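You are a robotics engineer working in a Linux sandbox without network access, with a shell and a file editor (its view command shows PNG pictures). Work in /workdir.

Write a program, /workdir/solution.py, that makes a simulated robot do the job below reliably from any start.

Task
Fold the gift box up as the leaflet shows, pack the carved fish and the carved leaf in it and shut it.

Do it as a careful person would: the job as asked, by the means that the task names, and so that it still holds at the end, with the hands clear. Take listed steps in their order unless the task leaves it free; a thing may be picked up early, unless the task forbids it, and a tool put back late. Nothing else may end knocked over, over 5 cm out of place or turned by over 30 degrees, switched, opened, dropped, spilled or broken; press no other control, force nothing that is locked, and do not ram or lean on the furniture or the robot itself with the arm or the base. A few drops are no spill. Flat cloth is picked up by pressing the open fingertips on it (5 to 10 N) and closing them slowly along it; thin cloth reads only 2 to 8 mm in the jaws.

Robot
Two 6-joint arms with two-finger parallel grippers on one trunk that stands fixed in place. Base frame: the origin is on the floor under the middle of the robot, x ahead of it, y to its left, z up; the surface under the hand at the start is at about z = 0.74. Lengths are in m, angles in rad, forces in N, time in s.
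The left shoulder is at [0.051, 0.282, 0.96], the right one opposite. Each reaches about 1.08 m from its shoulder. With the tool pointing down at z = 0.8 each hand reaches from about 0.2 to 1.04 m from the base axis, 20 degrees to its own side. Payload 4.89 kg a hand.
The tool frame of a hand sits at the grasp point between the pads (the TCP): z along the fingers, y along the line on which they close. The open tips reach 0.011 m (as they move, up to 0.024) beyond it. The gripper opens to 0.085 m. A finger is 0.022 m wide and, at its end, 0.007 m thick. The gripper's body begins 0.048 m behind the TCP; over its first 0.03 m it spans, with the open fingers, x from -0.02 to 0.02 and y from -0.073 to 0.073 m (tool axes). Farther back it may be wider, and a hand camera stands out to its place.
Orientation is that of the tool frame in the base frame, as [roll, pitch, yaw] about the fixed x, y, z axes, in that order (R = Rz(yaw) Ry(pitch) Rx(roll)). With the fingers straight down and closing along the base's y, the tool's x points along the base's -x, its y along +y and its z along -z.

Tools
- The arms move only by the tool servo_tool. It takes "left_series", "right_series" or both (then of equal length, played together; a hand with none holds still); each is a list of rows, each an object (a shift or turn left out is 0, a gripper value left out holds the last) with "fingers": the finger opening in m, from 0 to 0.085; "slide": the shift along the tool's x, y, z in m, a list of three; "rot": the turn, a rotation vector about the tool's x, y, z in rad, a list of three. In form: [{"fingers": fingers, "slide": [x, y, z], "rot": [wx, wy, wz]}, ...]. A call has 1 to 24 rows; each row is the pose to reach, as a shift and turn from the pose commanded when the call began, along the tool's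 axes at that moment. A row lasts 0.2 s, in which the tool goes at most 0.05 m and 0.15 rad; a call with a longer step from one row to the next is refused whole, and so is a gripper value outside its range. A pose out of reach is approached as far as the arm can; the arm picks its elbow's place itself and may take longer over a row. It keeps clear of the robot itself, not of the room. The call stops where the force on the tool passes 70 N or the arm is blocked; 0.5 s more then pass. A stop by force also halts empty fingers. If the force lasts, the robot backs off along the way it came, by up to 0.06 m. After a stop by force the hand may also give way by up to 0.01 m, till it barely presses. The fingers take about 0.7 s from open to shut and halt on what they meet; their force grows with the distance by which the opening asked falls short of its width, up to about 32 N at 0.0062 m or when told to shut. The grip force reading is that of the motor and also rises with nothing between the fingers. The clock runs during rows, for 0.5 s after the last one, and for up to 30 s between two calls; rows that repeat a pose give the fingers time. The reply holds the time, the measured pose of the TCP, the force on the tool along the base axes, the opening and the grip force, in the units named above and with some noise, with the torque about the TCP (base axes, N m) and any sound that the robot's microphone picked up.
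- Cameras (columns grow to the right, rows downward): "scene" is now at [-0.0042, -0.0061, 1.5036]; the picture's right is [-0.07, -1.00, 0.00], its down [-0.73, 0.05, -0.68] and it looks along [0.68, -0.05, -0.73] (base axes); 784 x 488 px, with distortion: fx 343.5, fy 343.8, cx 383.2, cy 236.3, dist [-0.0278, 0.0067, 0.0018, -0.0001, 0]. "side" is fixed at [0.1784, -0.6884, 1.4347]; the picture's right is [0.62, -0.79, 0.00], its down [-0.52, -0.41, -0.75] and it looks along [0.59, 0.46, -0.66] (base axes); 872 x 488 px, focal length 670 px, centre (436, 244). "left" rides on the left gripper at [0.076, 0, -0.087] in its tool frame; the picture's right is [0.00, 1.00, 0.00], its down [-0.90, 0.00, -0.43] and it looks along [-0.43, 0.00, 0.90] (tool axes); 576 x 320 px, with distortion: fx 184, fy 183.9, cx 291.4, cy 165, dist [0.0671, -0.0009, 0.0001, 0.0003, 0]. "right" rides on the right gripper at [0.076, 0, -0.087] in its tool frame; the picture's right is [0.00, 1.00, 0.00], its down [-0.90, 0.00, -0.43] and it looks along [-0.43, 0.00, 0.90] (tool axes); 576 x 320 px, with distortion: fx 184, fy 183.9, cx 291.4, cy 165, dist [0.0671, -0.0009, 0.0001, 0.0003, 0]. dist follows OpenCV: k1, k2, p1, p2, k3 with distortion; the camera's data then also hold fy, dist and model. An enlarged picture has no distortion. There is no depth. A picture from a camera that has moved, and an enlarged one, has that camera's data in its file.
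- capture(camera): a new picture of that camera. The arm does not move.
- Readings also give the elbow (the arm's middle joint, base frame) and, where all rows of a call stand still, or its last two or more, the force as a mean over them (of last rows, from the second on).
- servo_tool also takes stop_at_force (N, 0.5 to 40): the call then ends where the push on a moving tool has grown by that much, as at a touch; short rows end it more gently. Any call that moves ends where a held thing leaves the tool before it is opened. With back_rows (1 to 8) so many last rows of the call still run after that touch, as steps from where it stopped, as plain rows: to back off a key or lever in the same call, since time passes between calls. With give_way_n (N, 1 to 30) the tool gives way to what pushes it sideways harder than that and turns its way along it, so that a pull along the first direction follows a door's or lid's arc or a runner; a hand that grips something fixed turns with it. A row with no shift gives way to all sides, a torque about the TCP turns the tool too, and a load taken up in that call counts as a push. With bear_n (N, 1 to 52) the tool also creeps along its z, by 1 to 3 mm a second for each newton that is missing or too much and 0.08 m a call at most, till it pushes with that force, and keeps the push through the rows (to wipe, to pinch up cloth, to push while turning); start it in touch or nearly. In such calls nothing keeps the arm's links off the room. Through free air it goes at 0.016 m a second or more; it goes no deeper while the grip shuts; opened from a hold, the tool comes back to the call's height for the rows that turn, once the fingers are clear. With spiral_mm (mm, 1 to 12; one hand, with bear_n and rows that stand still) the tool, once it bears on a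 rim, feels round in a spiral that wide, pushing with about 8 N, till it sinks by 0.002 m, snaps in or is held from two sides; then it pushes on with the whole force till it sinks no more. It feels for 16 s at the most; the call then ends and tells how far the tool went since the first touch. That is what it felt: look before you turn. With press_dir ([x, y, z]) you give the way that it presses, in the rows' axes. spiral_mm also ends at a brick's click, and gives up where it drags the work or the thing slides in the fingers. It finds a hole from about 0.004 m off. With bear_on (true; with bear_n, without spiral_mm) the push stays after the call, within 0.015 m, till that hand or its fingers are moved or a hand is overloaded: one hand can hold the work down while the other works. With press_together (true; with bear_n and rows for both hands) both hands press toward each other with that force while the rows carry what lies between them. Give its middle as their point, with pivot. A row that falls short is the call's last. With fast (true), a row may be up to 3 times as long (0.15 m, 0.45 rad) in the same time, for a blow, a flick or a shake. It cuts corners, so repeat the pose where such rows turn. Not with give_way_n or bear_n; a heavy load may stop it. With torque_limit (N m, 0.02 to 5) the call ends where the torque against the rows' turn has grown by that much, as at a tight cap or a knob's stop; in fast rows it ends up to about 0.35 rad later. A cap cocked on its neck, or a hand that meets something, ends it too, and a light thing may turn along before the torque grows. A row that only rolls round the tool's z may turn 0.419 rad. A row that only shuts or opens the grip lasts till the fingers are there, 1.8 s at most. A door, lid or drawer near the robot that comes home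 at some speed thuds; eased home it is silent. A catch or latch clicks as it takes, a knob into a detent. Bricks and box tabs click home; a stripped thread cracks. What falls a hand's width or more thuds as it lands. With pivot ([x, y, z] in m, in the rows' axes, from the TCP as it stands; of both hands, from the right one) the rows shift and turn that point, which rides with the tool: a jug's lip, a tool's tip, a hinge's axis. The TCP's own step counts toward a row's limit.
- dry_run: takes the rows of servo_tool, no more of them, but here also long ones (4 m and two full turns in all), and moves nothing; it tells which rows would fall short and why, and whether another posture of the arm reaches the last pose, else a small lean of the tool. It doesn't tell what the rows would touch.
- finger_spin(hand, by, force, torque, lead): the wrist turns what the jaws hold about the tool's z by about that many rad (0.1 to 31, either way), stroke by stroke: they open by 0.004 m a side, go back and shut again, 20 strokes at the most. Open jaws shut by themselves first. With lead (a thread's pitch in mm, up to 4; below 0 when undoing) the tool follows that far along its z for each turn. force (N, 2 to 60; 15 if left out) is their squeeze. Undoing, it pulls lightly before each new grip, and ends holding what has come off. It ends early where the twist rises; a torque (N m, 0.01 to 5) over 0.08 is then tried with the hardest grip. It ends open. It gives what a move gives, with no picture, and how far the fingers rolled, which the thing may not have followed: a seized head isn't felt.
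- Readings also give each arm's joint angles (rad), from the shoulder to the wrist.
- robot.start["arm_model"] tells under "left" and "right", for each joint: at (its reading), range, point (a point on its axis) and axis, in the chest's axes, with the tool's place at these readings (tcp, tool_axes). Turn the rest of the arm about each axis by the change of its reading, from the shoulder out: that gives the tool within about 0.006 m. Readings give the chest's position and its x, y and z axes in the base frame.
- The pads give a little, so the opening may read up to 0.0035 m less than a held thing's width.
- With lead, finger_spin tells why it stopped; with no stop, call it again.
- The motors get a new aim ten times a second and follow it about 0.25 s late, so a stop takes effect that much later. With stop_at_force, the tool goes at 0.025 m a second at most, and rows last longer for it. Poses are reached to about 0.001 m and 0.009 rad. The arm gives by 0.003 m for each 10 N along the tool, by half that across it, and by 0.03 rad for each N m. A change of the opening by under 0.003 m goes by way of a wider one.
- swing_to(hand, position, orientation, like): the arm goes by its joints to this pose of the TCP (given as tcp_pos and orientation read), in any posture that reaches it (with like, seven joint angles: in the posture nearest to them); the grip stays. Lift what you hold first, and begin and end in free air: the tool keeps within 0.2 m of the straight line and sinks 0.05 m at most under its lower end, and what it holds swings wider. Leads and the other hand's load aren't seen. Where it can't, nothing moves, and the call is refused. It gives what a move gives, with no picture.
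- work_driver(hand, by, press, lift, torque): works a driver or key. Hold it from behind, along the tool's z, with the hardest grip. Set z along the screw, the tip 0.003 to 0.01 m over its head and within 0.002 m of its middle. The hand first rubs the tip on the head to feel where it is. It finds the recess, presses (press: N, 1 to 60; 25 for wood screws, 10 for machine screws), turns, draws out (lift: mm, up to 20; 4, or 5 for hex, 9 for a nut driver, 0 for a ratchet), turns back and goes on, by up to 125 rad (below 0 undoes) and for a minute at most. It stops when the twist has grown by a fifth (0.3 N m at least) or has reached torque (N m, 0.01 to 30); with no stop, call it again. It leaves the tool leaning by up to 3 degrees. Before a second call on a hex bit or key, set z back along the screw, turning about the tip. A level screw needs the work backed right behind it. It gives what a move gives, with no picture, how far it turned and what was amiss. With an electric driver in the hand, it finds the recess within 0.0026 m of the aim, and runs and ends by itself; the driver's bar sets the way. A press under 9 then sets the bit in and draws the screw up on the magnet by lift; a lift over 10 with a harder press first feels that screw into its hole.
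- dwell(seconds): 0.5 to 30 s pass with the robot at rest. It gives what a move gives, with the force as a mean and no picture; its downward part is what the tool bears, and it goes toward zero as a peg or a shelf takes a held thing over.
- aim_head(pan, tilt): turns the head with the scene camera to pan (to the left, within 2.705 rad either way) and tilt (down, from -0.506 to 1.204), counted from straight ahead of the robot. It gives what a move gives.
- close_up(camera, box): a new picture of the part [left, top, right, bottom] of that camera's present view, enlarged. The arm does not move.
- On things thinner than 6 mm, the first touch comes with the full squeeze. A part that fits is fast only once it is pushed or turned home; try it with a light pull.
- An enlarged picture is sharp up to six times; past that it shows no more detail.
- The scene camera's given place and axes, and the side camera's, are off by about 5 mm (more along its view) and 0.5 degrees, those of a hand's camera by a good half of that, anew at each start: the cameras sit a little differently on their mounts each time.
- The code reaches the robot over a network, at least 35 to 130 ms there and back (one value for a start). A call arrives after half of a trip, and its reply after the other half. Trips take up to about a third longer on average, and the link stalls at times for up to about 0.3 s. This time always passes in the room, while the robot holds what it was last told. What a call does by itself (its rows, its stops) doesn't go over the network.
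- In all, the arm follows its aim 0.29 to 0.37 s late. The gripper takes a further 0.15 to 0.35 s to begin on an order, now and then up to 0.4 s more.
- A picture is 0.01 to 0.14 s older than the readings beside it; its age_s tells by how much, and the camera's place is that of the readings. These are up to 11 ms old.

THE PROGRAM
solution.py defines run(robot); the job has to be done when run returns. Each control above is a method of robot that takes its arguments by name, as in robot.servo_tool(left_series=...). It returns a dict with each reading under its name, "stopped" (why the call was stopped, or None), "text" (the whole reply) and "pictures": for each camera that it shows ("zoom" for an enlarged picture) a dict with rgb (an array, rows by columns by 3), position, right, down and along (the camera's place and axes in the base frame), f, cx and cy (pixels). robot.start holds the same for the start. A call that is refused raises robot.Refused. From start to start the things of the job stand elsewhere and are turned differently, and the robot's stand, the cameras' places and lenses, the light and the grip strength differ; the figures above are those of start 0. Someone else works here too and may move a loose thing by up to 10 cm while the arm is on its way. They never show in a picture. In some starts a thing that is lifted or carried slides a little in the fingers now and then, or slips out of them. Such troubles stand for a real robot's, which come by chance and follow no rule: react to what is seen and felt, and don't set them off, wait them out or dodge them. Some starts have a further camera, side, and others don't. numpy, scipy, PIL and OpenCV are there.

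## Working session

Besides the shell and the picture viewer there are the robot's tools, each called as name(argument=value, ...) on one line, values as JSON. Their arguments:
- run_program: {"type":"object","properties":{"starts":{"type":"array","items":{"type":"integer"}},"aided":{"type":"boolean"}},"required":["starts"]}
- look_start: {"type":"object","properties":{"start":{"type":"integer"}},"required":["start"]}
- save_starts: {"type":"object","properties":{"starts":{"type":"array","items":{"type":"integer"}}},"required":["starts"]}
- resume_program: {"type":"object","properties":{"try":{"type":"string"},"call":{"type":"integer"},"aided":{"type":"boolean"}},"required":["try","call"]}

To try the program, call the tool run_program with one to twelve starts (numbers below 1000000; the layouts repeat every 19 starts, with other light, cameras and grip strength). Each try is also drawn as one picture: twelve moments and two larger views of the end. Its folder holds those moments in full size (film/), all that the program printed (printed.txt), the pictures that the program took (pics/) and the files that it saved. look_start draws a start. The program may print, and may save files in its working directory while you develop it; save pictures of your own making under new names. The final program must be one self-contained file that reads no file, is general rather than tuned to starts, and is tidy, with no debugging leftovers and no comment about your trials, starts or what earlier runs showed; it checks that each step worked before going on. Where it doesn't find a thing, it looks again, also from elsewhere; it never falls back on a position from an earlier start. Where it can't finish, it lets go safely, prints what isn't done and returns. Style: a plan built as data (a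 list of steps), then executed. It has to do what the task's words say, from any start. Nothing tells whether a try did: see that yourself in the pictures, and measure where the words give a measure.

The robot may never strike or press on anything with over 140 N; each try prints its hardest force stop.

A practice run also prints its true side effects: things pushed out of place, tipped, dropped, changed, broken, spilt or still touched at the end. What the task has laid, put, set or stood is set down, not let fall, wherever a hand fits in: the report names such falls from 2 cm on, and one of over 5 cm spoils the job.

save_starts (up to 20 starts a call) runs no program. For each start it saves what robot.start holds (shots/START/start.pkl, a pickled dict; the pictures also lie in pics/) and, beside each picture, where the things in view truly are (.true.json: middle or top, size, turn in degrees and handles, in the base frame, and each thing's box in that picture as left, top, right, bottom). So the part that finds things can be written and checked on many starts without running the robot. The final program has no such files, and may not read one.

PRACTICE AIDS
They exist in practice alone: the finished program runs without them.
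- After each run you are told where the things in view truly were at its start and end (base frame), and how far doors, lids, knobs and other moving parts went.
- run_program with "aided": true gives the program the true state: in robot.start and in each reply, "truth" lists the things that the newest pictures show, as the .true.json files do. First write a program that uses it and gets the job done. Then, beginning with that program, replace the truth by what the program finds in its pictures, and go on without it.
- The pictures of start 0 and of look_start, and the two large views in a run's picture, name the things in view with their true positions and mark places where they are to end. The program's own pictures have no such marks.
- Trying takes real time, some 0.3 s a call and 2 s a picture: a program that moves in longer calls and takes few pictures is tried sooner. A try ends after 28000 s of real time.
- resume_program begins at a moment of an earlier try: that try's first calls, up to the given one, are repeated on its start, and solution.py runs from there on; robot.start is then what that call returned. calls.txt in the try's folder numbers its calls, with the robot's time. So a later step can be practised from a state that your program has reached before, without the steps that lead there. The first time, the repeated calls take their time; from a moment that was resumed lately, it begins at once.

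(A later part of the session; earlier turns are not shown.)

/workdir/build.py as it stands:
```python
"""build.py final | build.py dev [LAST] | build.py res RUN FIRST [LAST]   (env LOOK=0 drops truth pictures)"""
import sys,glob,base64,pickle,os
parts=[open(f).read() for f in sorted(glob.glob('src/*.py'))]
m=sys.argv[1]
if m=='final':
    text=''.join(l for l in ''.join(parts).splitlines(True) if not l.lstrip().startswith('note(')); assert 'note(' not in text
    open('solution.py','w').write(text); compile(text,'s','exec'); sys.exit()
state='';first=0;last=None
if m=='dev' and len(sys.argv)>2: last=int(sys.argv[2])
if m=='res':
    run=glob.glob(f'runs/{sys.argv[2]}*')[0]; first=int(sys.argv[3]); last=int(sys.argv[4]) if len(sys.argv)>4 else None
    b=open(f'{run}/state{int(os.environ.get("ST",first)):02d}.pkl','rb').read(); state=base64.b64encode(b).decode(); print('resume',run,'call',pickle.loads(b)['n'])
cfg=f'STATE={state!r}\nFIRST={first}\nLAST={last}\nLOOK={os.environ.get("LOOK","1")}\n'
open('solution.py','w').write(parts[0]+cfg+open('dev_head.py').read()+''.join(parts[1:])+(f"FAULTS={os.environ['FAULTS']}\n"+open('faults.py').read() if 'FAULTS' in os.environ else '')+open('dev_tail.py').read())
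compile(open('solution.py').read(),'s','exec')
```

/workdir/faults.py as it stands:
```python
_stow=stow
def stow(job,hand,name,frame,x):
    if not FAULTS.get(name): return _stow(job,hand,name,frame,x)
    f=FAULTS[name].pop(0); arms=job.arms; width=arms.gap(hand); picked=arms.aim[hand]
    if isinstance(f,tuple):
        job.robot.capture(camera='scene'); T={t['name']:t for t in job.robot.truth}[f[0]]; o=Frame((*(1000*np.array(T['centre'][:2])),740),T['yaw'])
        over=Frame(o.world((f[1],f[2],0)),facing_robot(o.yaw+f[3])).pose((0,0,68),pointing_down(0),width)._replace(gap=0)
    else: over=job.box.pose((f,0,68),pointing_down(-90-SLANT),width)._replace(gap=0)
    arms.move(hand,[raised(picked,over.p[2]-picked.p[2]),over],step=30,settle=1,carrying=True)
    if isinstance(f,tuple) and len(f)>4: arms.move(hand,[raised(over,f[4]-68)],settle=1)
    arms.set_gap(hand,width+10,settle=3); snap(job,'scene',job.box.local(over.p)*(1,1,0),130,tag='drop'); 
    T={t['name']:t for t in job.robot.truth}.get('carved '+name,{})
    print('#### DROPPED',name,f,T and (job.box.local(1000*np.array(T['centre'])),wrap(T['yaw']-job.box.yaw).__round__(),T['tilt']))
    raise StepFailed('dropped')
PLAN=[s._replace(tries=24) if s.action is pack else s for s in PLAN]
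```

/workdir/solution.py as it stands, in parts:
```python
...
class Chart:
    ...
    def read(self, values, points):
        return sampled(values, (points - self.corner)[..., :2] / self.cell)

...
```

```bash
cd /workdir && cat src/e_lid.py src/f_pack.py; cat S; cat L; cat dev_head.py dev_tail.py
```

```text
# ---------------------------------------------------------------- the lid

UPRIGHT = WALL_Y + 8     # y of the lid while it is held upright


def on_back(radius, angle, behind=0.0):
    """(y, z) on the unbent back wall and lid when they are raised by angle."""
    return WALL_Y + radius * cos(angle) + behind * sin(angle), MID + radius * sin(angle) - behind * cos(angle)


def astride_front(job, hand, z, gap, tilt=0.0):
    """The jaws astride the front wall, the box tilted by that much about its front edge."""
    s, tip = SIGN[hand], turn(EX, tilt)
    point = (0, -68, tilt / 13) + tip @ (s * 40, 68 - 63.1, z)
    return job.box.pose(point, tip @ turn(EY, 35 * s) @ outward(hand), gap)


def grip_front(job, hand):
    arms = job.arms
    arms.move(hand, [astride_front(job, hand, z, 40) for z in (85, 60, 25)])
    arms.set_gap(hand, 0, settle=3)
    note(job, 'gripped', hand)
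    require(6 < arms.gap(hand) < 12.5, "the front wall is not in the jaws")
    job.holder = hand


def let_go(job, hand):
    job.arms.set_gap(hand, 40, settle=2)
    lift_off(job, hand)


def stands_at(job, place):
    return np.linalg.norm(place.local(job.box.origin)) < 20 and abs(wrap(job.box.yaw - place.yaw)) < 8


def slide_tray(job, hand, place):
    """Take the tray by its front wall and slide it to that frame."""
    park(job)
    locate(job)
    job.arms.travel({hand: astride_front(job, hand, 100, 40)}, 130)
    grip_front(job, hand)
    job.box = place
    job.arms.move(hand, [astride_front(job, hand, 25, 0)], step=8, settle=1)
    let_go(job, hand)
    park(job)
    locate(job)
    require(stands_at(job, place), "the tray does not slide")


def at_wing(job, hand, x, y, z, gap, swing=0.0, pad=1, lean=45.0):
    """The leading corner of the rear pad (pad=1) or of the jaws' middle (0), x outside a wing's crease."""
    s = SIGN[hand]
    R = turn(EZ, -s * swing) @ turn(EY, lean * s) @ outward(hand)
    return job.box.pose((s * (WING_X + x), y, z), R, gap, (-PAD_HALF, -s * pad * gap / 2))


def raise_back(job, hand):
    """Tilt the box to get a finger under a wing, sweep the lid upright and hold it by its corner."""
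    arms, holder = job.arms, OTHER[hand]
    arms.move_both({h: [job.box.pose((SIGN[h] * 150, 0, 100), turn(EY, SIGN[h] * 30) @ outward(h), 40)] for h in HANDS})
    locate(job)
    grip_front(job, holder)
    arms.move(hand, [at_wing(job, hand, 52, 190, z, FULL_GAP, lean=30) for z in (100, 50)])
    arms.move(holder, [astride_front(job, holder, 25, 0, tilt) for tilt in (4, 9, 13)])
    arms.move(hand, [at_wing(job, hand, x, 190, z, FULL_GAP, lean=30) for x, z in ((42, 22), (22, 15))], step=10)
    arms.move(holder, [astride_front(job, holder, 24, 0, tilt) for tilt in (9, 4, -1)])
    arms.move(hand, [at_wing(job, hand, 22, *on_back(115, a, MID), np.interp(a, (55, 85), (85, 24)))
                     for a in span(26, 86, 6)], settle=1)
    note(job, 'upright', hand, (-11, 0))
    arms.move(hand, [at_wing(job, hand, x, UPRIGHT, z, 20, pad=0) for x, z in ((15, 135), (-20, 145))], step=15)
    arms.move(hand, [at_wing(job, hand, -20, UPRIGHT, 145, 0, pad=0)], settle=3)
    note(job, 'pinched', hand, (-11, 0))
    require(arms.gap(hand) > 1.2, "the lid is not in the jaws")
    let_go(job, holder)
    arms.press(hand, -EZ, 3)
    note(job, 'seated', hand, (-11, 0))
    job.folds["back wall"] = 36


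def fold_flap(job, hand):
    arms = job.arms

    def at(ahead, up, gap=0):
        return job.box.pose((0, UPRIGHT - ahead, MID + WALL + LID + up), outward(hand), gap)
    start = at(-20, 55)
    arms.move(hand, [raised(arms.aim[hand], 130), start, at(-20, 28)])
    arms.move(hand, [at(*spot) for spot in ((0, 28), (12, 24), (22, 14), (27, 0), (27, -12))], step=7, settle=2)
    note(job, 'pushed', HANDS)
    felt = np.linalg.norm(arms.force(hand))
    arms.move(hand, [at(27, 0), at(27, 40)], step=15)
    require(felt > 1.5, "the flap is not felt")
    job.folds["flap"] = 58


def pinched_wing(job, hand, angle, gap=0, radius=11):
    return at_wing(job, hand, radius * cos(angle), UPRIGHT - radius * sin(angle), 116, gap, angle, 0)


def turn_wing(job, hand):
    """Pinch the wing and bend it square, no farther: its spring against the side is what keeps the lid shut."""
    arms = job.arms
    arms.set_gap(hand, 30, settle=1)
    arms.move(hand, [pinched_wing(job, hand, 0, 30)], step=20)
    arms.move(hand, [pinched_wing(job, hand, 0)], settle=3)
    require(arms.gap(hand) > 1.2, "the wing is not in the jaws")
    arms.move(hand, [pinched_wing(job, hand, a) for a in span(8, 88, 8.25)], settle=2)
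    note(job, 'turned', HANDS, (-11, 0))
    require(arms.gap(hand) > 1.2, "the wing slid out of the jaws")
    arms.move(hand, [pinched_wing(job, hand, a) for a in span(80, 47, 8.25)])
    job.folds[hand + " wing"] = 43


def leave_wing(job, hand):
    job.arms.set_gap(hand, 16, settle=1)
    job.arms.move(hand, [pinched_wing(job, hand, 47, 16, 55)], step=15)


def fold_wings(job, hand):
    """The hands take turns at holding the lid up; then it is let back while the tray is held."""
    arms, other = job.arms, OTHER[hand]
    arms.move(hand, [at_wing(job, hand, 50, UPRIGHT, z, 30, pad=0) for z in (200, 150)])
    turn_wing(job, hand)
    turn_wing(job, other)
    leave_wing(job, other)
    arms.move(other, [job.box.pose((SIGN[other] * 100, -40, 130), turn(EY, SIGN[other] * 35) @ outward(other), 40)])
    grip_front(job, other)
    leave_wing(job, hand)
    let_go(job, other)
    park(job)
    check_fold(job, "back wall", 0)


# ---------------------------------------------------------------- packing

def oval(middle, length, width, sharpness):
    along = np.cos(np.linspace(0, np.pi, 13))
    return [(middle + length / 2 * x, s * width / 2 * (1 - x * x) ** sharpness) for x in along for s in (-1, 1)]


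CARVINGS = {"fish": [oval(11, 86, 41, 0.5), [(-28, 7), (-55, 17), (-55, -17), (-28, -7)]],
            "leaf": [oval(8, 93, 50, 0.8), [(-35, 3), (-54, 3), (-54, -3), (-35, -3)]]}
WAIST = 10.0            # half the height of a carving
BOARD = 9.0
SLANT = 30.0            # the carvings are too long to lie square in the box

Grip = namedtuple("Grip", "along width play")       # play is the room on either side while the jaws are open
MIDDLE = {"fish": Grip(8, 41, 8), "leaf": Grip(8, 50, 8)}
ENDS = {"fish": [Grip(28, 41, 4), Grip(-12, 40, 4), Grip(-33, 26, 5), Grip(42, 37, 5)],
        "leaf": [Grip(28, 48, 4), Grip(-12, 48, 4), Grip(-49, 6, 7)]}


def carving_at(name, frame):
    return [frame.world(np.pad(piece, ((0, 0), (0, 1)))) for piece in CARVINGS[name]]


def spot(view, name, middle, radius, cell, yaws):
    chart = Chart(middle, radius, cell)
    shown = [2 * ndimage.grey_closing(chart.of(view, mask), int(4 / cell) + 2) - 1 for mask in view.carving[name]]
    matches = [chart.match(values, lambda yaw: carving_at(name, Frame((0, 0, 0), yaw)), yaws, int(np.ceil(8 / cell)))
               for values in shown]
    return max(matches, key=lambda match: match[0])


def see_carving(view, name, middle, radius, sureness):
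    """The frame of the carving on the level of middle, or None where it does not show so surely."""
    rough = spot(view, name, middle, radius, 4, range(0, 360, 10))[1]
    yaws = [rough.yaw + half + a for half in (0, 180) for a in range(-10, 11, 2)]
    score, frame = spot(view, name, rough.origin, 90, 1.2, yaws)
    note(None, f'see {name} {score:.2f} {frame.origin} {wrap(frame.yaw):.0f}')
    return frame if score > sureness else None


def facing_robot(yaw):
    """Of the two headings along yaw, the one that the wrist has most room about."""
    return 165 + wrap(2 * (yaw - 165)) / 2


def look_down(job, hand, frame, height=145.0):
    """A picture from the hand, with its camera straight above the frame or as nearly as the arm reaches."""
    heading = facing_robot(frame.yaw)
    offset = frame.origin[:2] - 55 * np.array([cos(heading), sin(heading)]) - SHOULDER[hand]
    x, y = SHOULDER[hand] + offset * min(1, REACH / np.linalg.norm(offset))
    job.arms.travel({hand: tip_pose((x, y, TABLE_Z + height), pointing_down(heading), FULL_GAP)}, 140, settle=1)
    return job.eyes.look(hand)


def inspect(job, hand, name, frame):
    """The frame of the carving as the hand sees it from right above, or None where it is not."""
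    for _ in range(3):
        last, frame = frame, see_carving(look_down(job, hand, frame), name, frame.origin, 200, 0.64)
        if frame is None or np.linalg.norm(frame.origin - last.origin) < 25:
            return frame


def sightings(job, hand, name):
    """Where the carving may be: as seen from the head, then from the hand over the box and over the table."""
    box, level, s = job.box, BOARD + WAIST, SIGN[hand]
    view = job.eyes.close_up(box.world([(s * x, y, 0) for x in (-130, 560) for y in (-OVERHANG_Y, 400)]))
    hidden = [box.world(corners) for panel, corners in zip(PANELS, slabs(job.folds)) if "lid" in creases(panel)]
    for _ in range(3):
        shown = painted(view.shape, map(view.project, hidden)) == 0
        view.carving[name] = [mask & shown for mask in view.carving[name]]
        frame = see_carving(view, name, box.world((s * 215, 230, level)), 350, 0.4)
        if frame:
            yield frame
            hidden += carving_at(name, frame)
    for x, y in ((0, 0), (280, 30), (280, 220)):
        place = box.shifted((s * x, y, level))
        frame = see_carving(look_down(job, hand, Frame(place.origin, 180), 190), name, place.origin, 260, 0.55)
        if frame:
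            yield frame


def find_carving(job, hand, name):
    for sighting in sightings(job, hand, name):
        in_reach = np.linalg.norm(sighting.origin[:2] - SHOULDER[hand]) < REACH + 60
        if in_reach and SIGN[hand] * job.box.local(sighting.origin)[0] > -SIDE_X:
            frame = inspect(job, hand, name, sighting)
            if frame:
                return frame
    raise StepFailed(f"the {name} is not seen")


def touch_down(job, hand, height):
    """Lower the hand until it touches, slowly once its tips are under that height; give their height."""
    arms = job.arms

    def at(z):
        return raised(arms.aim[hand], TABLE_Z + z - arms.tip(hand)[2])
    if not arms.feel(hand, [at(height)], 5, step=5):
        arms.feel(hand, [at(-2)], 3, step=1.5)
    return arms.tip(hand)[2] - TABLE_Z


def pick(job, hand, name, frame, grip):
    """Grip the carving with the fingertips just above what it lies on."""
    arms, gap = job.arms, grip.width + 2 * grip.play
    jaws = Frame((*frame.world((grip.along, 0, 0))[:2], TABLE_Z), facing_robot(frame.yaw))
    arms.move(hand, [jaws.pose((0, 0, z), pointing_down(0), gap) for z in (90, 56)], settle=1)
    touch_down(job, hand, 16)
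    arms.move(hand, [raised(arms.aim[hand], 2 + tip_reach(grip.width) - tip_reach(gap))])
    arms.set_gap(hand, 0, settle=3)
    note(job, f'gripped {grip}', hand)
    if abs(arms.gap(hand) - grip.width) > 5:
        arms.set_gap(hand, max(gap - 4, arms.gap(hand) + 4), settle=2)
        lift_off(job, hand)
        raise StepFailed(f"the {name} is not in the jaws")


def fingers_at(frame, grip):
    """Points on the outline of the open fingers where they come down beside a carving."""
    outline = [(0, 2), (-PAD_HALF, PAD_THICK), (PAD_HALF, PAD_THICK), (-7, 13), (0, 13), (7, 13)]
    return frame.world([(grip.along + u, s * (grip.width / 2 + grip.play + v), 0) for s in (-1, 1) for u, v in outline])


def room_around(job, view, name, frame):
    """A function that tells how far points keep from everything but this carving."""
    chart = Chart(frame.origin, 170, 2)
    free = chart.covered([job.box.world(np.pad(INSIDE, ((0, 0), (0, 1))))])
    if chart.read(free, frame.origin[None]) > 0.5:
        free &= ~chart.covered(map(job.box.world, job.packed))
    else:
        own = ndimage.binary_dilation(chart.covered(carving_at(name, frame)), iterations=2)
        free = ndimage.binary_closing(own | (chart.of(view, view.table | view.grey) > 0.5), np.ones((3, 3)))
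        free &= job.table.frame.local(chart.points)[..., 1] > 0
    room = chart.distances(~free)
    return lambda points: chart.read(room, points).min()


def set_apart(job, hand, name, frame, grip, room):
    """Take the carving in this grip to the nearest place where the fingers fit beside its middle; give that place."""
    arms = job.arms

    def ease(place):
        least = min(room(fingers_at(place, MIDDLE[name])), *map(room, carving_at(name, place)), 6)
        return least - np.linalg.norm(place.origin - frame.origin) / 20
    place = max((frame.shifted((u, v, 0)) for u in range(-50, 51, 5) for v in range(-50, 51, 5)), key=ease)
    pick(job, hand, name, frame, grip)
    lifted = raised(arms.aim[hand], BOARD + 5)
    way = [lifted, lifted._replace(p=lifted.p + place.origin - frame.origin)]
    arms.move(hand, way, step=10, settle=1, carrying=True)
    touch_down(job, hand, 16)
    arms.set_gap(hand, arms.gap(hand) + 9, settle=2)
    return place


def make_room(job, hand, name, frame):
    """Move the tray or the carving until the fingers fit beside the carving's middle; give its frame and that grip."""
    s, wide, narrow = SIGN[hand], MIDDLE[name], MIDDLE[name]._replace(play=4)
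    aside = job.home.shifted((-s * 35, 0, 0))
    for _ in range(3):
        room = room_around(job, job.eyes.newest[hand], name, frame)
        note(job, f'room {[round(float(room(fingers_at(frame, grip)))) for grip in (wide, narrow, *ENDS[name])]}')
        grip = max((wide, narrow, *ENDS[name]), key=lambda grip: min(room(fingers_at(frame, grip)), 1))
        beyond_side = s * job.box.local(fingers_at(frame, wide))[:, 0] - SIDE_X
        if beyond_side.mean() > 0 and beyond_side.min() < 4 and not stands_at(job, aside):
            slide_tray(job, OTHER[hand], aside)
        elif grip in (wide, narrow):
            return frame, grip
        else:
            frame = set_apart(job, hand, name, frame, grip, room)
        frame = inspect(job, hand, name, frame)
        require(frame, f"the {name} is no longer where it lay")
    return frame, narrow


def place_for(job, name, x, yaw):
    """The carving's frame in the box, aslant and nearest to yaw, with room in front of it for the lid's flap."""
    frame = Frame(job.box.world((x, 0, CARD + WAIST)), yaw + wrap(2 * (job.box.yaw + 90 - SLANT - yaw)) / 2)
    ys = job.box.local(np.concatenate(carving_at(name, frame)))[:, 1]
    return Frame(job.box.world((x, 5 - (ys.min() + ys.max()) / 2, CARD + WAIST)), frame.yaw)


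def stow(job, hand, name, frame, x):
    """Carry the carving in over the side, see how it lies in the jaws, and set it down; give its place."""
    arms, width, picked = job.arms, job.arms.gap(hand), job.arms.aim[hand]
    beside, over = (job.box.pose((across, 0, 68), pointing_down(-90 - SLANT), width)._replace(gap=0)
                    for across in (np.clip(job.box.local(picked.p)[0], -200, 200), x))
    way = [raised(picked, over.p[2] - picked.p[2]), beside, over]
    arms.move(hand, way, step=30, settle=1, carrying=True)
    require(arms.gap(hand) > width - 15, f"the {name} slipped out of the jaws")
    locate(job)
    swing = over.R @ picked.R.T
    held = Frame(over.p + swing @ (frame.origin - picked.p), frame.yaw + np.degrees(np.arctan2(swing[1, 0], swing[0, 0])))
    held = see_carving(job.eyes.look(hand), name, arms.tip(hand) + (0, 0, WAIST - 3), 90, 0.65) or held
    place = place_for(job, name, x, held.yaw)
    swing = turn(EZ, place.yaw - held.yaw)
    above = Pose(np.append((place.origin + swing @ (over.p - held.origin))[:2], over.p[2]), swing @ over.R, 0)
    note(job, f'carried {(above.p - over.p) @ job.box.R}', hand)
    arms.move(hand, [above], step=15, settle=1, carrying=True)
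    blocked = touch_down(job, hand, 14) > 24 and arms.gap(hand) > width - 15
    note(job, 'down', hand)
    if blocked:
        arms.move(hand, [above] + way[::-1], step=30, settle=1, carrying=True)
        touch_down(job, hand, 24)
    arms.set_gap(hand, width + 9, settle=2)
    lift_off(job, hand)
    require(not blocked, f"the {name} does not go into the box")
    return place


def is_packed(job, name, frame, x):
    outline = job.box.local(np.concatenate(carving_at(name, frame)))
    note(job, f'packed? {outline.min(axis=0)} {outline.max(axis=0)}')
    return (abs(outline[:, 0]).max() < 83 and -57 < outline[:, 1].min() and outline[:, 1].max() < 64
            and abs(job.box.local(frame.origin)[0] - x) < 12)


def pack(job, hand, name, x):
    park(job)
    locate(job)
    frame = find_carving(job, hand, name)
    if not is_packed(job, name, frame, x):
        frame, grip = make_room(job, hand, name, frame)
        pick(job, hand, name, frame, grip)
        frame = inspect(job, hand, name, stow(job, hand, name, frame, x))
        require(frame and is_packed(job, name, frame, x), f"the {name} does not lie in its place in the box")
    job.packed += map(job.box.local, carving_at(name, frame))


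#!/bin/bash
# ./S RUNNO : outcome of each start
cd /workdir; date +%T; for d in runs/$1*; do echo "## $d"; cat $d/log.txt $d/printed.txt 2>/dev/null | grep -E "^Could|^Not|^The box|ajar|Error" | sed -E 's/ +/ /g; s/ajar \{.*\}//' | cut -c1-${2:-170} | uniq -c; done
#!/bin/bash
# ./L [n last runs] [grep pattern]
cd /workdir; date +%T; for d in $(ls -d runs/* | tail -${1:-1}); do echo "#### $d"; grep -E "${2:-.}" $d/log.txt | sed -E "s/array//g; s/ +/ /g; s/\[ /[/g" | cut -c1-${3:-260}; done
import pickle, base64, time, traceback
np.set_printoptions(precision=1,suppress=True,linewidth=200)
_log=open('log.txt','w')
def print(*a):
    _log.write(' '.join(map(str,a))+'\n'); _log.flush()
SHORT={'left side':'LS','right side':'RS','left front ear':'LFE','right front ear':'RFE','left back ear':'LBE','right back ear':'RBE','front wall':'FW','wall top':'WT','inner wall':'IW','back wall':'BW','lid':'LID','lid flap':'FLAP','left lid wing':'LW','right lid wing':'RW'}
SKIP=('t:','left_tcp','right_tcp','left_ori','right_ori','left_wrist_force:','right_wrist_force:','left_ft','right_ft','left_fi','right_fi','left_j','right_j','left_e','right_e','chest','head','left joints','right joints','left_mean','right_mean')
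class Spy:
    def __init__(s,r,n=0): s._r=r; s.n=n; s.start=r.start; s.Refused=r.Refused; s.truth=r.start.get('truth'); s.cams={k:{a:b for a,b in v.items()} for k,v in r.start.get('pictures',{}).items()}
    def __getattr__(s,k):
        f=getattr(s._r,k)
        def call(**kw):
            s.n+=1; r=f(**kw)
            if r.get('truth'): s.truth=r['truth']
            s.cams.update(r.get('pictures',{}))
            ex=[l[:230] for l in r['text'].split('\n') if l and not l.startswith(SKIP)]
            if ex and k not in('close_up','capture'): print('   >>',s.n,ex)
            return r
        return call
def _proj(p,X):
    d=np.asarray(X)/1000-p['position']; z=d@p['along']; return p['cx']+p['f']*(d@p['right'])/z,p['cy']+p['f']*(d@p['down'])/z,z
SIZE={'scene':(784,488),'side':(872,488),'left':(576,320),'right':(576,320)}
def snap(job,cam,X=(0,0,30),half=190,tag=''):
    r=job.robot
    if cam in HANDS: im=r.capture(camera=cam)['pictures'][cam]['rgb'][::-1,::-1]
    else:
        if cam not in r.cams: r.capture(camera=cam)
        u,v,z=_proj(r.cams[cam],job.box.world(X)); W,H=SIZE[cam]; w=min(W/2,half/1000*r.cams[cam]['f']/z); h=w*H/W
        u=np.clip(u,w,W-w); v=np.clip(v,h,H-h)
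        im=r.close_up(camera=cam,box=[float(u-w),float(v-h),float(u+w),float(v+h)])['pictures']['zoom']['rgb']
    cv2.imwrite(f's{r.n:03d}_{cam}_{tag.replace(" ","_")}.png',im[:,:,::-1])
def truth_line(job):
    T={t['name']:t for t in job.robot.truth or []}
    if 'gift box' not in T or job.box is None: return ''
    b=T['gift box']
    if T.get('gift box inner wall',{'now':95}).get('now',0)>85: T={k:v for k,v in T.items() if not(('side' in k or 'ear' in k or 'front wall' in k or 'top' in k or 'inner' in k) and abs(v.get('now',0)-90)<(3 if 'side' in k else 6))}
    items=' '.join(f"{n}{job.box.local(1000*np.array(T['carved '+n]['centre'])).round()}" for n in('fish','leaf') if 'carved '+n in T and 'flap' in job.folds)
    return items+f" box{job.box.local(1000*np.array(b['centre']))} {wrap(b['yaw']-job.box.yaw):.1f}/{b.get('tilt')} "+' '.join(f"{v}{T['gift box '+k]['now']:.0f}" for k,v in SHORT.items() if abs(T.get('gift box '+k,{}).get('now',0))>1)
def note(job,tag,hand=None,corner=(0,0),look=False,pic=(),box=None):
    if job is None: return print('    ',tag)
    a=job.arms
    if box is not None:
        tag+=f' d{job.box.local(box.origin)[:2]} {wrap(box.yaw-job.box.yaw):.1f}'
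    look=look and job.robot.truth
    if look and LOOK: job.robot.capture(camera=look if isinstance(look,str) else 'scene')
    o=f"[{job.robot.n} {a.reply['t']:.0f}s] {tag}:"
    for h in ([hand] if isinstance(hand,str) else hand or []): o+=f" {h[0]} tip{job.box.local(a.tip(h,corner))} F{a.force(h)@job.box.R} g{a.gap(h):.1f}"
    print(o,truth_line(job))
    for cam in pic: snap(job,cam,tag=tag)
    if pic and LOOK: job.robot.capture(camera='scene')
def true_box(job):
    T={t['name']:t for t in job.robot.truth}; c=1000*np.array(T['gift box']['centre']); c[2]=740
    job.box=Frame(c,T['gift box']['yaw'])
def _save(job,i):
    fr=lambda v:v and (v.origin,v.yaw)
    pickle.dump({'n':job.robot.n,'box':fr(job.box),'home':fr(job.home),'table':job.table and fr(job.table.frame),'job':{k:v for k,v in job.__dict__.items() if k not in('robot','arms','eyes','box','table','home')},'mounts':job.eyes.mounts,'hues':job.eyes.table_hues,
      'aim':{h:tuple(p) for h,p in job.arms.aim.items()},'reply':{k:v for k,v in job.arms.reply.items() if k not in('pictures','truth')}},open(f'state{i:02d}.pkl','wb'))
def run(robot):
    t0=time.time()
    if STATE:
        st=pickle.loads(base64.b64decode(STATE)); spy=Spy(robot,st['n']); spy.start={**st['reply'],**robot.start}; job=Job(spy)
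        job.__dict__.update(st['job']); job.box=Frame(*st['box']); job.home=Frame(*st.get('home',st['box'])); job.table=Table.__new__(Table); job.table.frame=Frame(*st['table']); job.eyes.mounts=st['mounts']; job.eyes.table_hues=st['hues']
        job.arms.aim={h:Pose(*p) for h,p in st['aim'].items()}
        for h in HANDS:
            if np.linalg.norm(job.arms.force(h))<1 and np.linalg.norm(job.arms.aim[h].p-job.arms.measured(h).p)>3: job.arms.take_aim(h); print('resync',h)
    else: job=Job(Spy(robot))
    def wrapped(i,step):
        def f(job,*args):
            try: step.action(job,*args)
            except Exception as e:
                print('FAILED',step.name,repr(e),traceback.extract_tb(e.__traceback__)[1].line[:90] if isinstance(e,StepFailed) else traceback.format_exc()); note(job,'failed',HANDS,pic=['scene']); _save(job,50+i); raise
            note(job,f'== {i} {step.name} ({time.time()-t0:.0f})'); _save(job,i+1)
        return step._replace(action=f)
    carry_out(job,[wrapped(i,s) for i,s in enumerate(PLAN)][FIRST:LAST])
    note(job,'end',pic=['scene'])
```

```bash
cd /workdir && cat src/*.py probe_tail.py > solution.py && python3 -c "compile(open('solution.py').read(),'s','exec')"
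```

```text
(no output)
```

run_program(starts=[13])

```text
start 13: the program ran to its end; ended at 15 s after 183 calls; force stops 0; side effects: none; picture: runs/049_start13/film.png
truly, at the start (base frame, m): gift box middle [0.581, -0.143, 0.741], turned -110.0 degrees; carved fish middle [0.552, 0.091, 0.758], turned -51.0 degrees; gift box inside top [0.582, -0.144, 0.743], turned -110.0 degrees; carved leaf middle [0.617, 0.145, 0.758], turned -51.0 degrees; gift box right lid wing middle [0.712, -0.297, 0.741], turned to 0.0 degrees (shut 90.0, open 0.0); gift box right back ear middle [0.626, -0.276, 0.741], turned to 0.0 degrees (shut 90.0, open 0.0); gift box lid middle [0.743, -0.203, 0.741], turned to -0.0 degrees (shut 90.0, open 0.0); gift box back wall middle [0.664, -0.174, 0.741], turned to -0.0 degrees (shut 90.0, open 0.0); gift box lid flap middle [0.818, -0.23, 0.741], turned to 0.0 degrees (shut 90.0, open 0.0); gift box right side middle [0.543, -0.246, 0.741], turned to 0.0 degrees (shut 90.0, open 0.0); gift box left lid wing middle [0.78, -0.111, 0.741], turned to 0.0 degrees (shut 90.0, open 0.0); orange t-shirt middle [0.791, 0.327, 0.783], its own corners (two of the hem, then the upper outer ends) [[0.8, 0.233, 0.744], [0.774, 0.337, 0.742], [0.919, 0.247, 0.752], [0.725, 0.263, 0.741]], the middle of its top edge [0.824, 0.437, 0.744], 12% lying open; box leaflet middle [0.886, -0.507, 0.873], turned -77.0 degrees; gift box left back ear middle [0.701, -0.072, 0.741], turned to 0.0 degrees (shut 90.0, open 0.0); duster middle [0.586, 0.349, 0.758], its own corners [[0.647, 0.412, 0.741], [0.688, 0.293, 0.753], [0.46, 0.288, 0.741], [0.544, 0.456, 0.741]], 34% lying open; gift box right front ear middle [0.457, -0.214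, 0.741], turned to -0.0 degrees (shut 90.0, open 0.0)
truly, at the end (base frame, m): gift box middle [0.581, -0.143, 0.741], turned -110.0 degrees; carved fish middle [0.552, 0.091, 0.758], turned -51.0 degrees; gift box inside top [0.582, -0.144, 0.743], turned -110.0 degrees; carved leaf middle [0.617, 0.145, 0.758], turned -51.0 degrees; duster middle [0.586, 0.349, 0.758], its own corners [[0.647, 0.412, 0.741], [0.688, 0.293, 0.753], [0.46, 0.288, 0.741], [0.544, 0.456, 0.741]], 34% lying open; gift box right side middle [0.543, -0.246, 0.741], turned to 0.0 degrees (shut 90.0, open 0.0); gift box right front ear middle [0.457, -0.214, 0.741], turned to -0.0 degrees (shut 90.0, open 0.0); gift box right back ear middle [0.626, -0.276, 0.741], turned to 0.0 degrees (shut 90.0, open 0.0); gift box right lid wing middle [0.712, -0.297, 0.741], turned to 0.0 degrees (shut 90.0, open 0.0); orange t-shirt middle [0.791, 0.327, 0.783], its own corners (two of the hem, then the upper outer ends) [[0.8, 0.233, 0.744], [0.774, 0.337, 0.742], [0.919, 0.247, 0.752], [0.725, 0.263, 0.741]], the middle of its top edge [0.824, 0.437, 0.744], 12% lying open; gift box front wall middle [0.497, -0.112, 0.741], turned to -0.0 degrees (shut 90.0, open 0.0); gift box back wall middle [0.664, -0.174, 0.741], turned to -0.0 degrees (shut 90.0, open 0.0); gift box wall top middle [0.473, -0.103, 0.741], turned to -0.0 degrees (shut 90.0, open 0.0); order board middle [0.585, 0.118, 0.744], turned -51.0 degrees; gift box inner wall middle [0.449, -0.094, 0.741], turned to -0.0 degrees (shut 90.0, open 0.0); gift box lid middle [0.743, -0.203, 0.741], turned to -0.0 degrees (shut 90.0, open 0.0)
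truly, parts that move: gift box right lid wing turns from 90 (shut) to 0 (open) degrees: 0 at the start, 0 to 0 on the way, 0 at the end; gift box right back ear turns from 90 (shut) to 0 (open) degrees: 0 at the start, 0 to 0 on the way, 0 at the end; gift box lid turns from 90 (shut) to 0 (open) degrees: -0 at the start, -0 to -0 on the way, -0 at the end; gift box back wall turns from 90 (shut) to 0 (open) degrees: -0 at the start, -0 to -0 on the way, -0 at the end; gift box lid flap turns from 90 (shut) to 0 (open) degrees: 0 at the start, 0 to 0 on the way, 0 at the end; gift box right side turns from 90 (shut) to 0 (open) degrees: 0 at the start, 0 to 0 on the way, 0 at the end; gift box left lid wing turns from 90 (shut) to 0 (open) degrees: 0 at the start, 0 to 0 on the way, 0 at the end; gift box left back ear turns from 90 (shut) to 0 (open) degrees: 0 at the start, 0 to 0 on the way, 0 at the end
```

```bash
cd /workdir && ./L 1 . 230; python3 build.py dev
```

```text
20:21:51
#### runs/049_start13
OK looks like: every row is in reach
510 -170 18 (1s) 
 ('tuck_wings:1308', 21, "right hand would fall short: row 2 (row 2: the arm would meet the robot's body; short by 0.027 m and 0.0 rad; another posture of the arm reaches the last pose)")
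560 -252 7 (1s) 
 ('crease_front:762', 0, "right hand would fall short: row 19 (row 19: the arm would meet the robot's body; short by 0.033 m and 0.0 rad; another posture of the arm reaches the last pose)")
636 -202 19 (1s) 
 ('tuck_flap:1327', 0, 'right hand would fall short: row 11 (row 11: the arm would meet the other arm; short by 0.004 m and 0.0 rad; another posture of the arm reaches the last pose)')
636 -202 19 (5s) 
 ('tuck_flap:1327', 0, 'right hand would fall short: row 11 (row 11: the arm would meet the other arm; short by 0.017 m and 0.0 rad; another posture of the arm reaches the last pose)')
```

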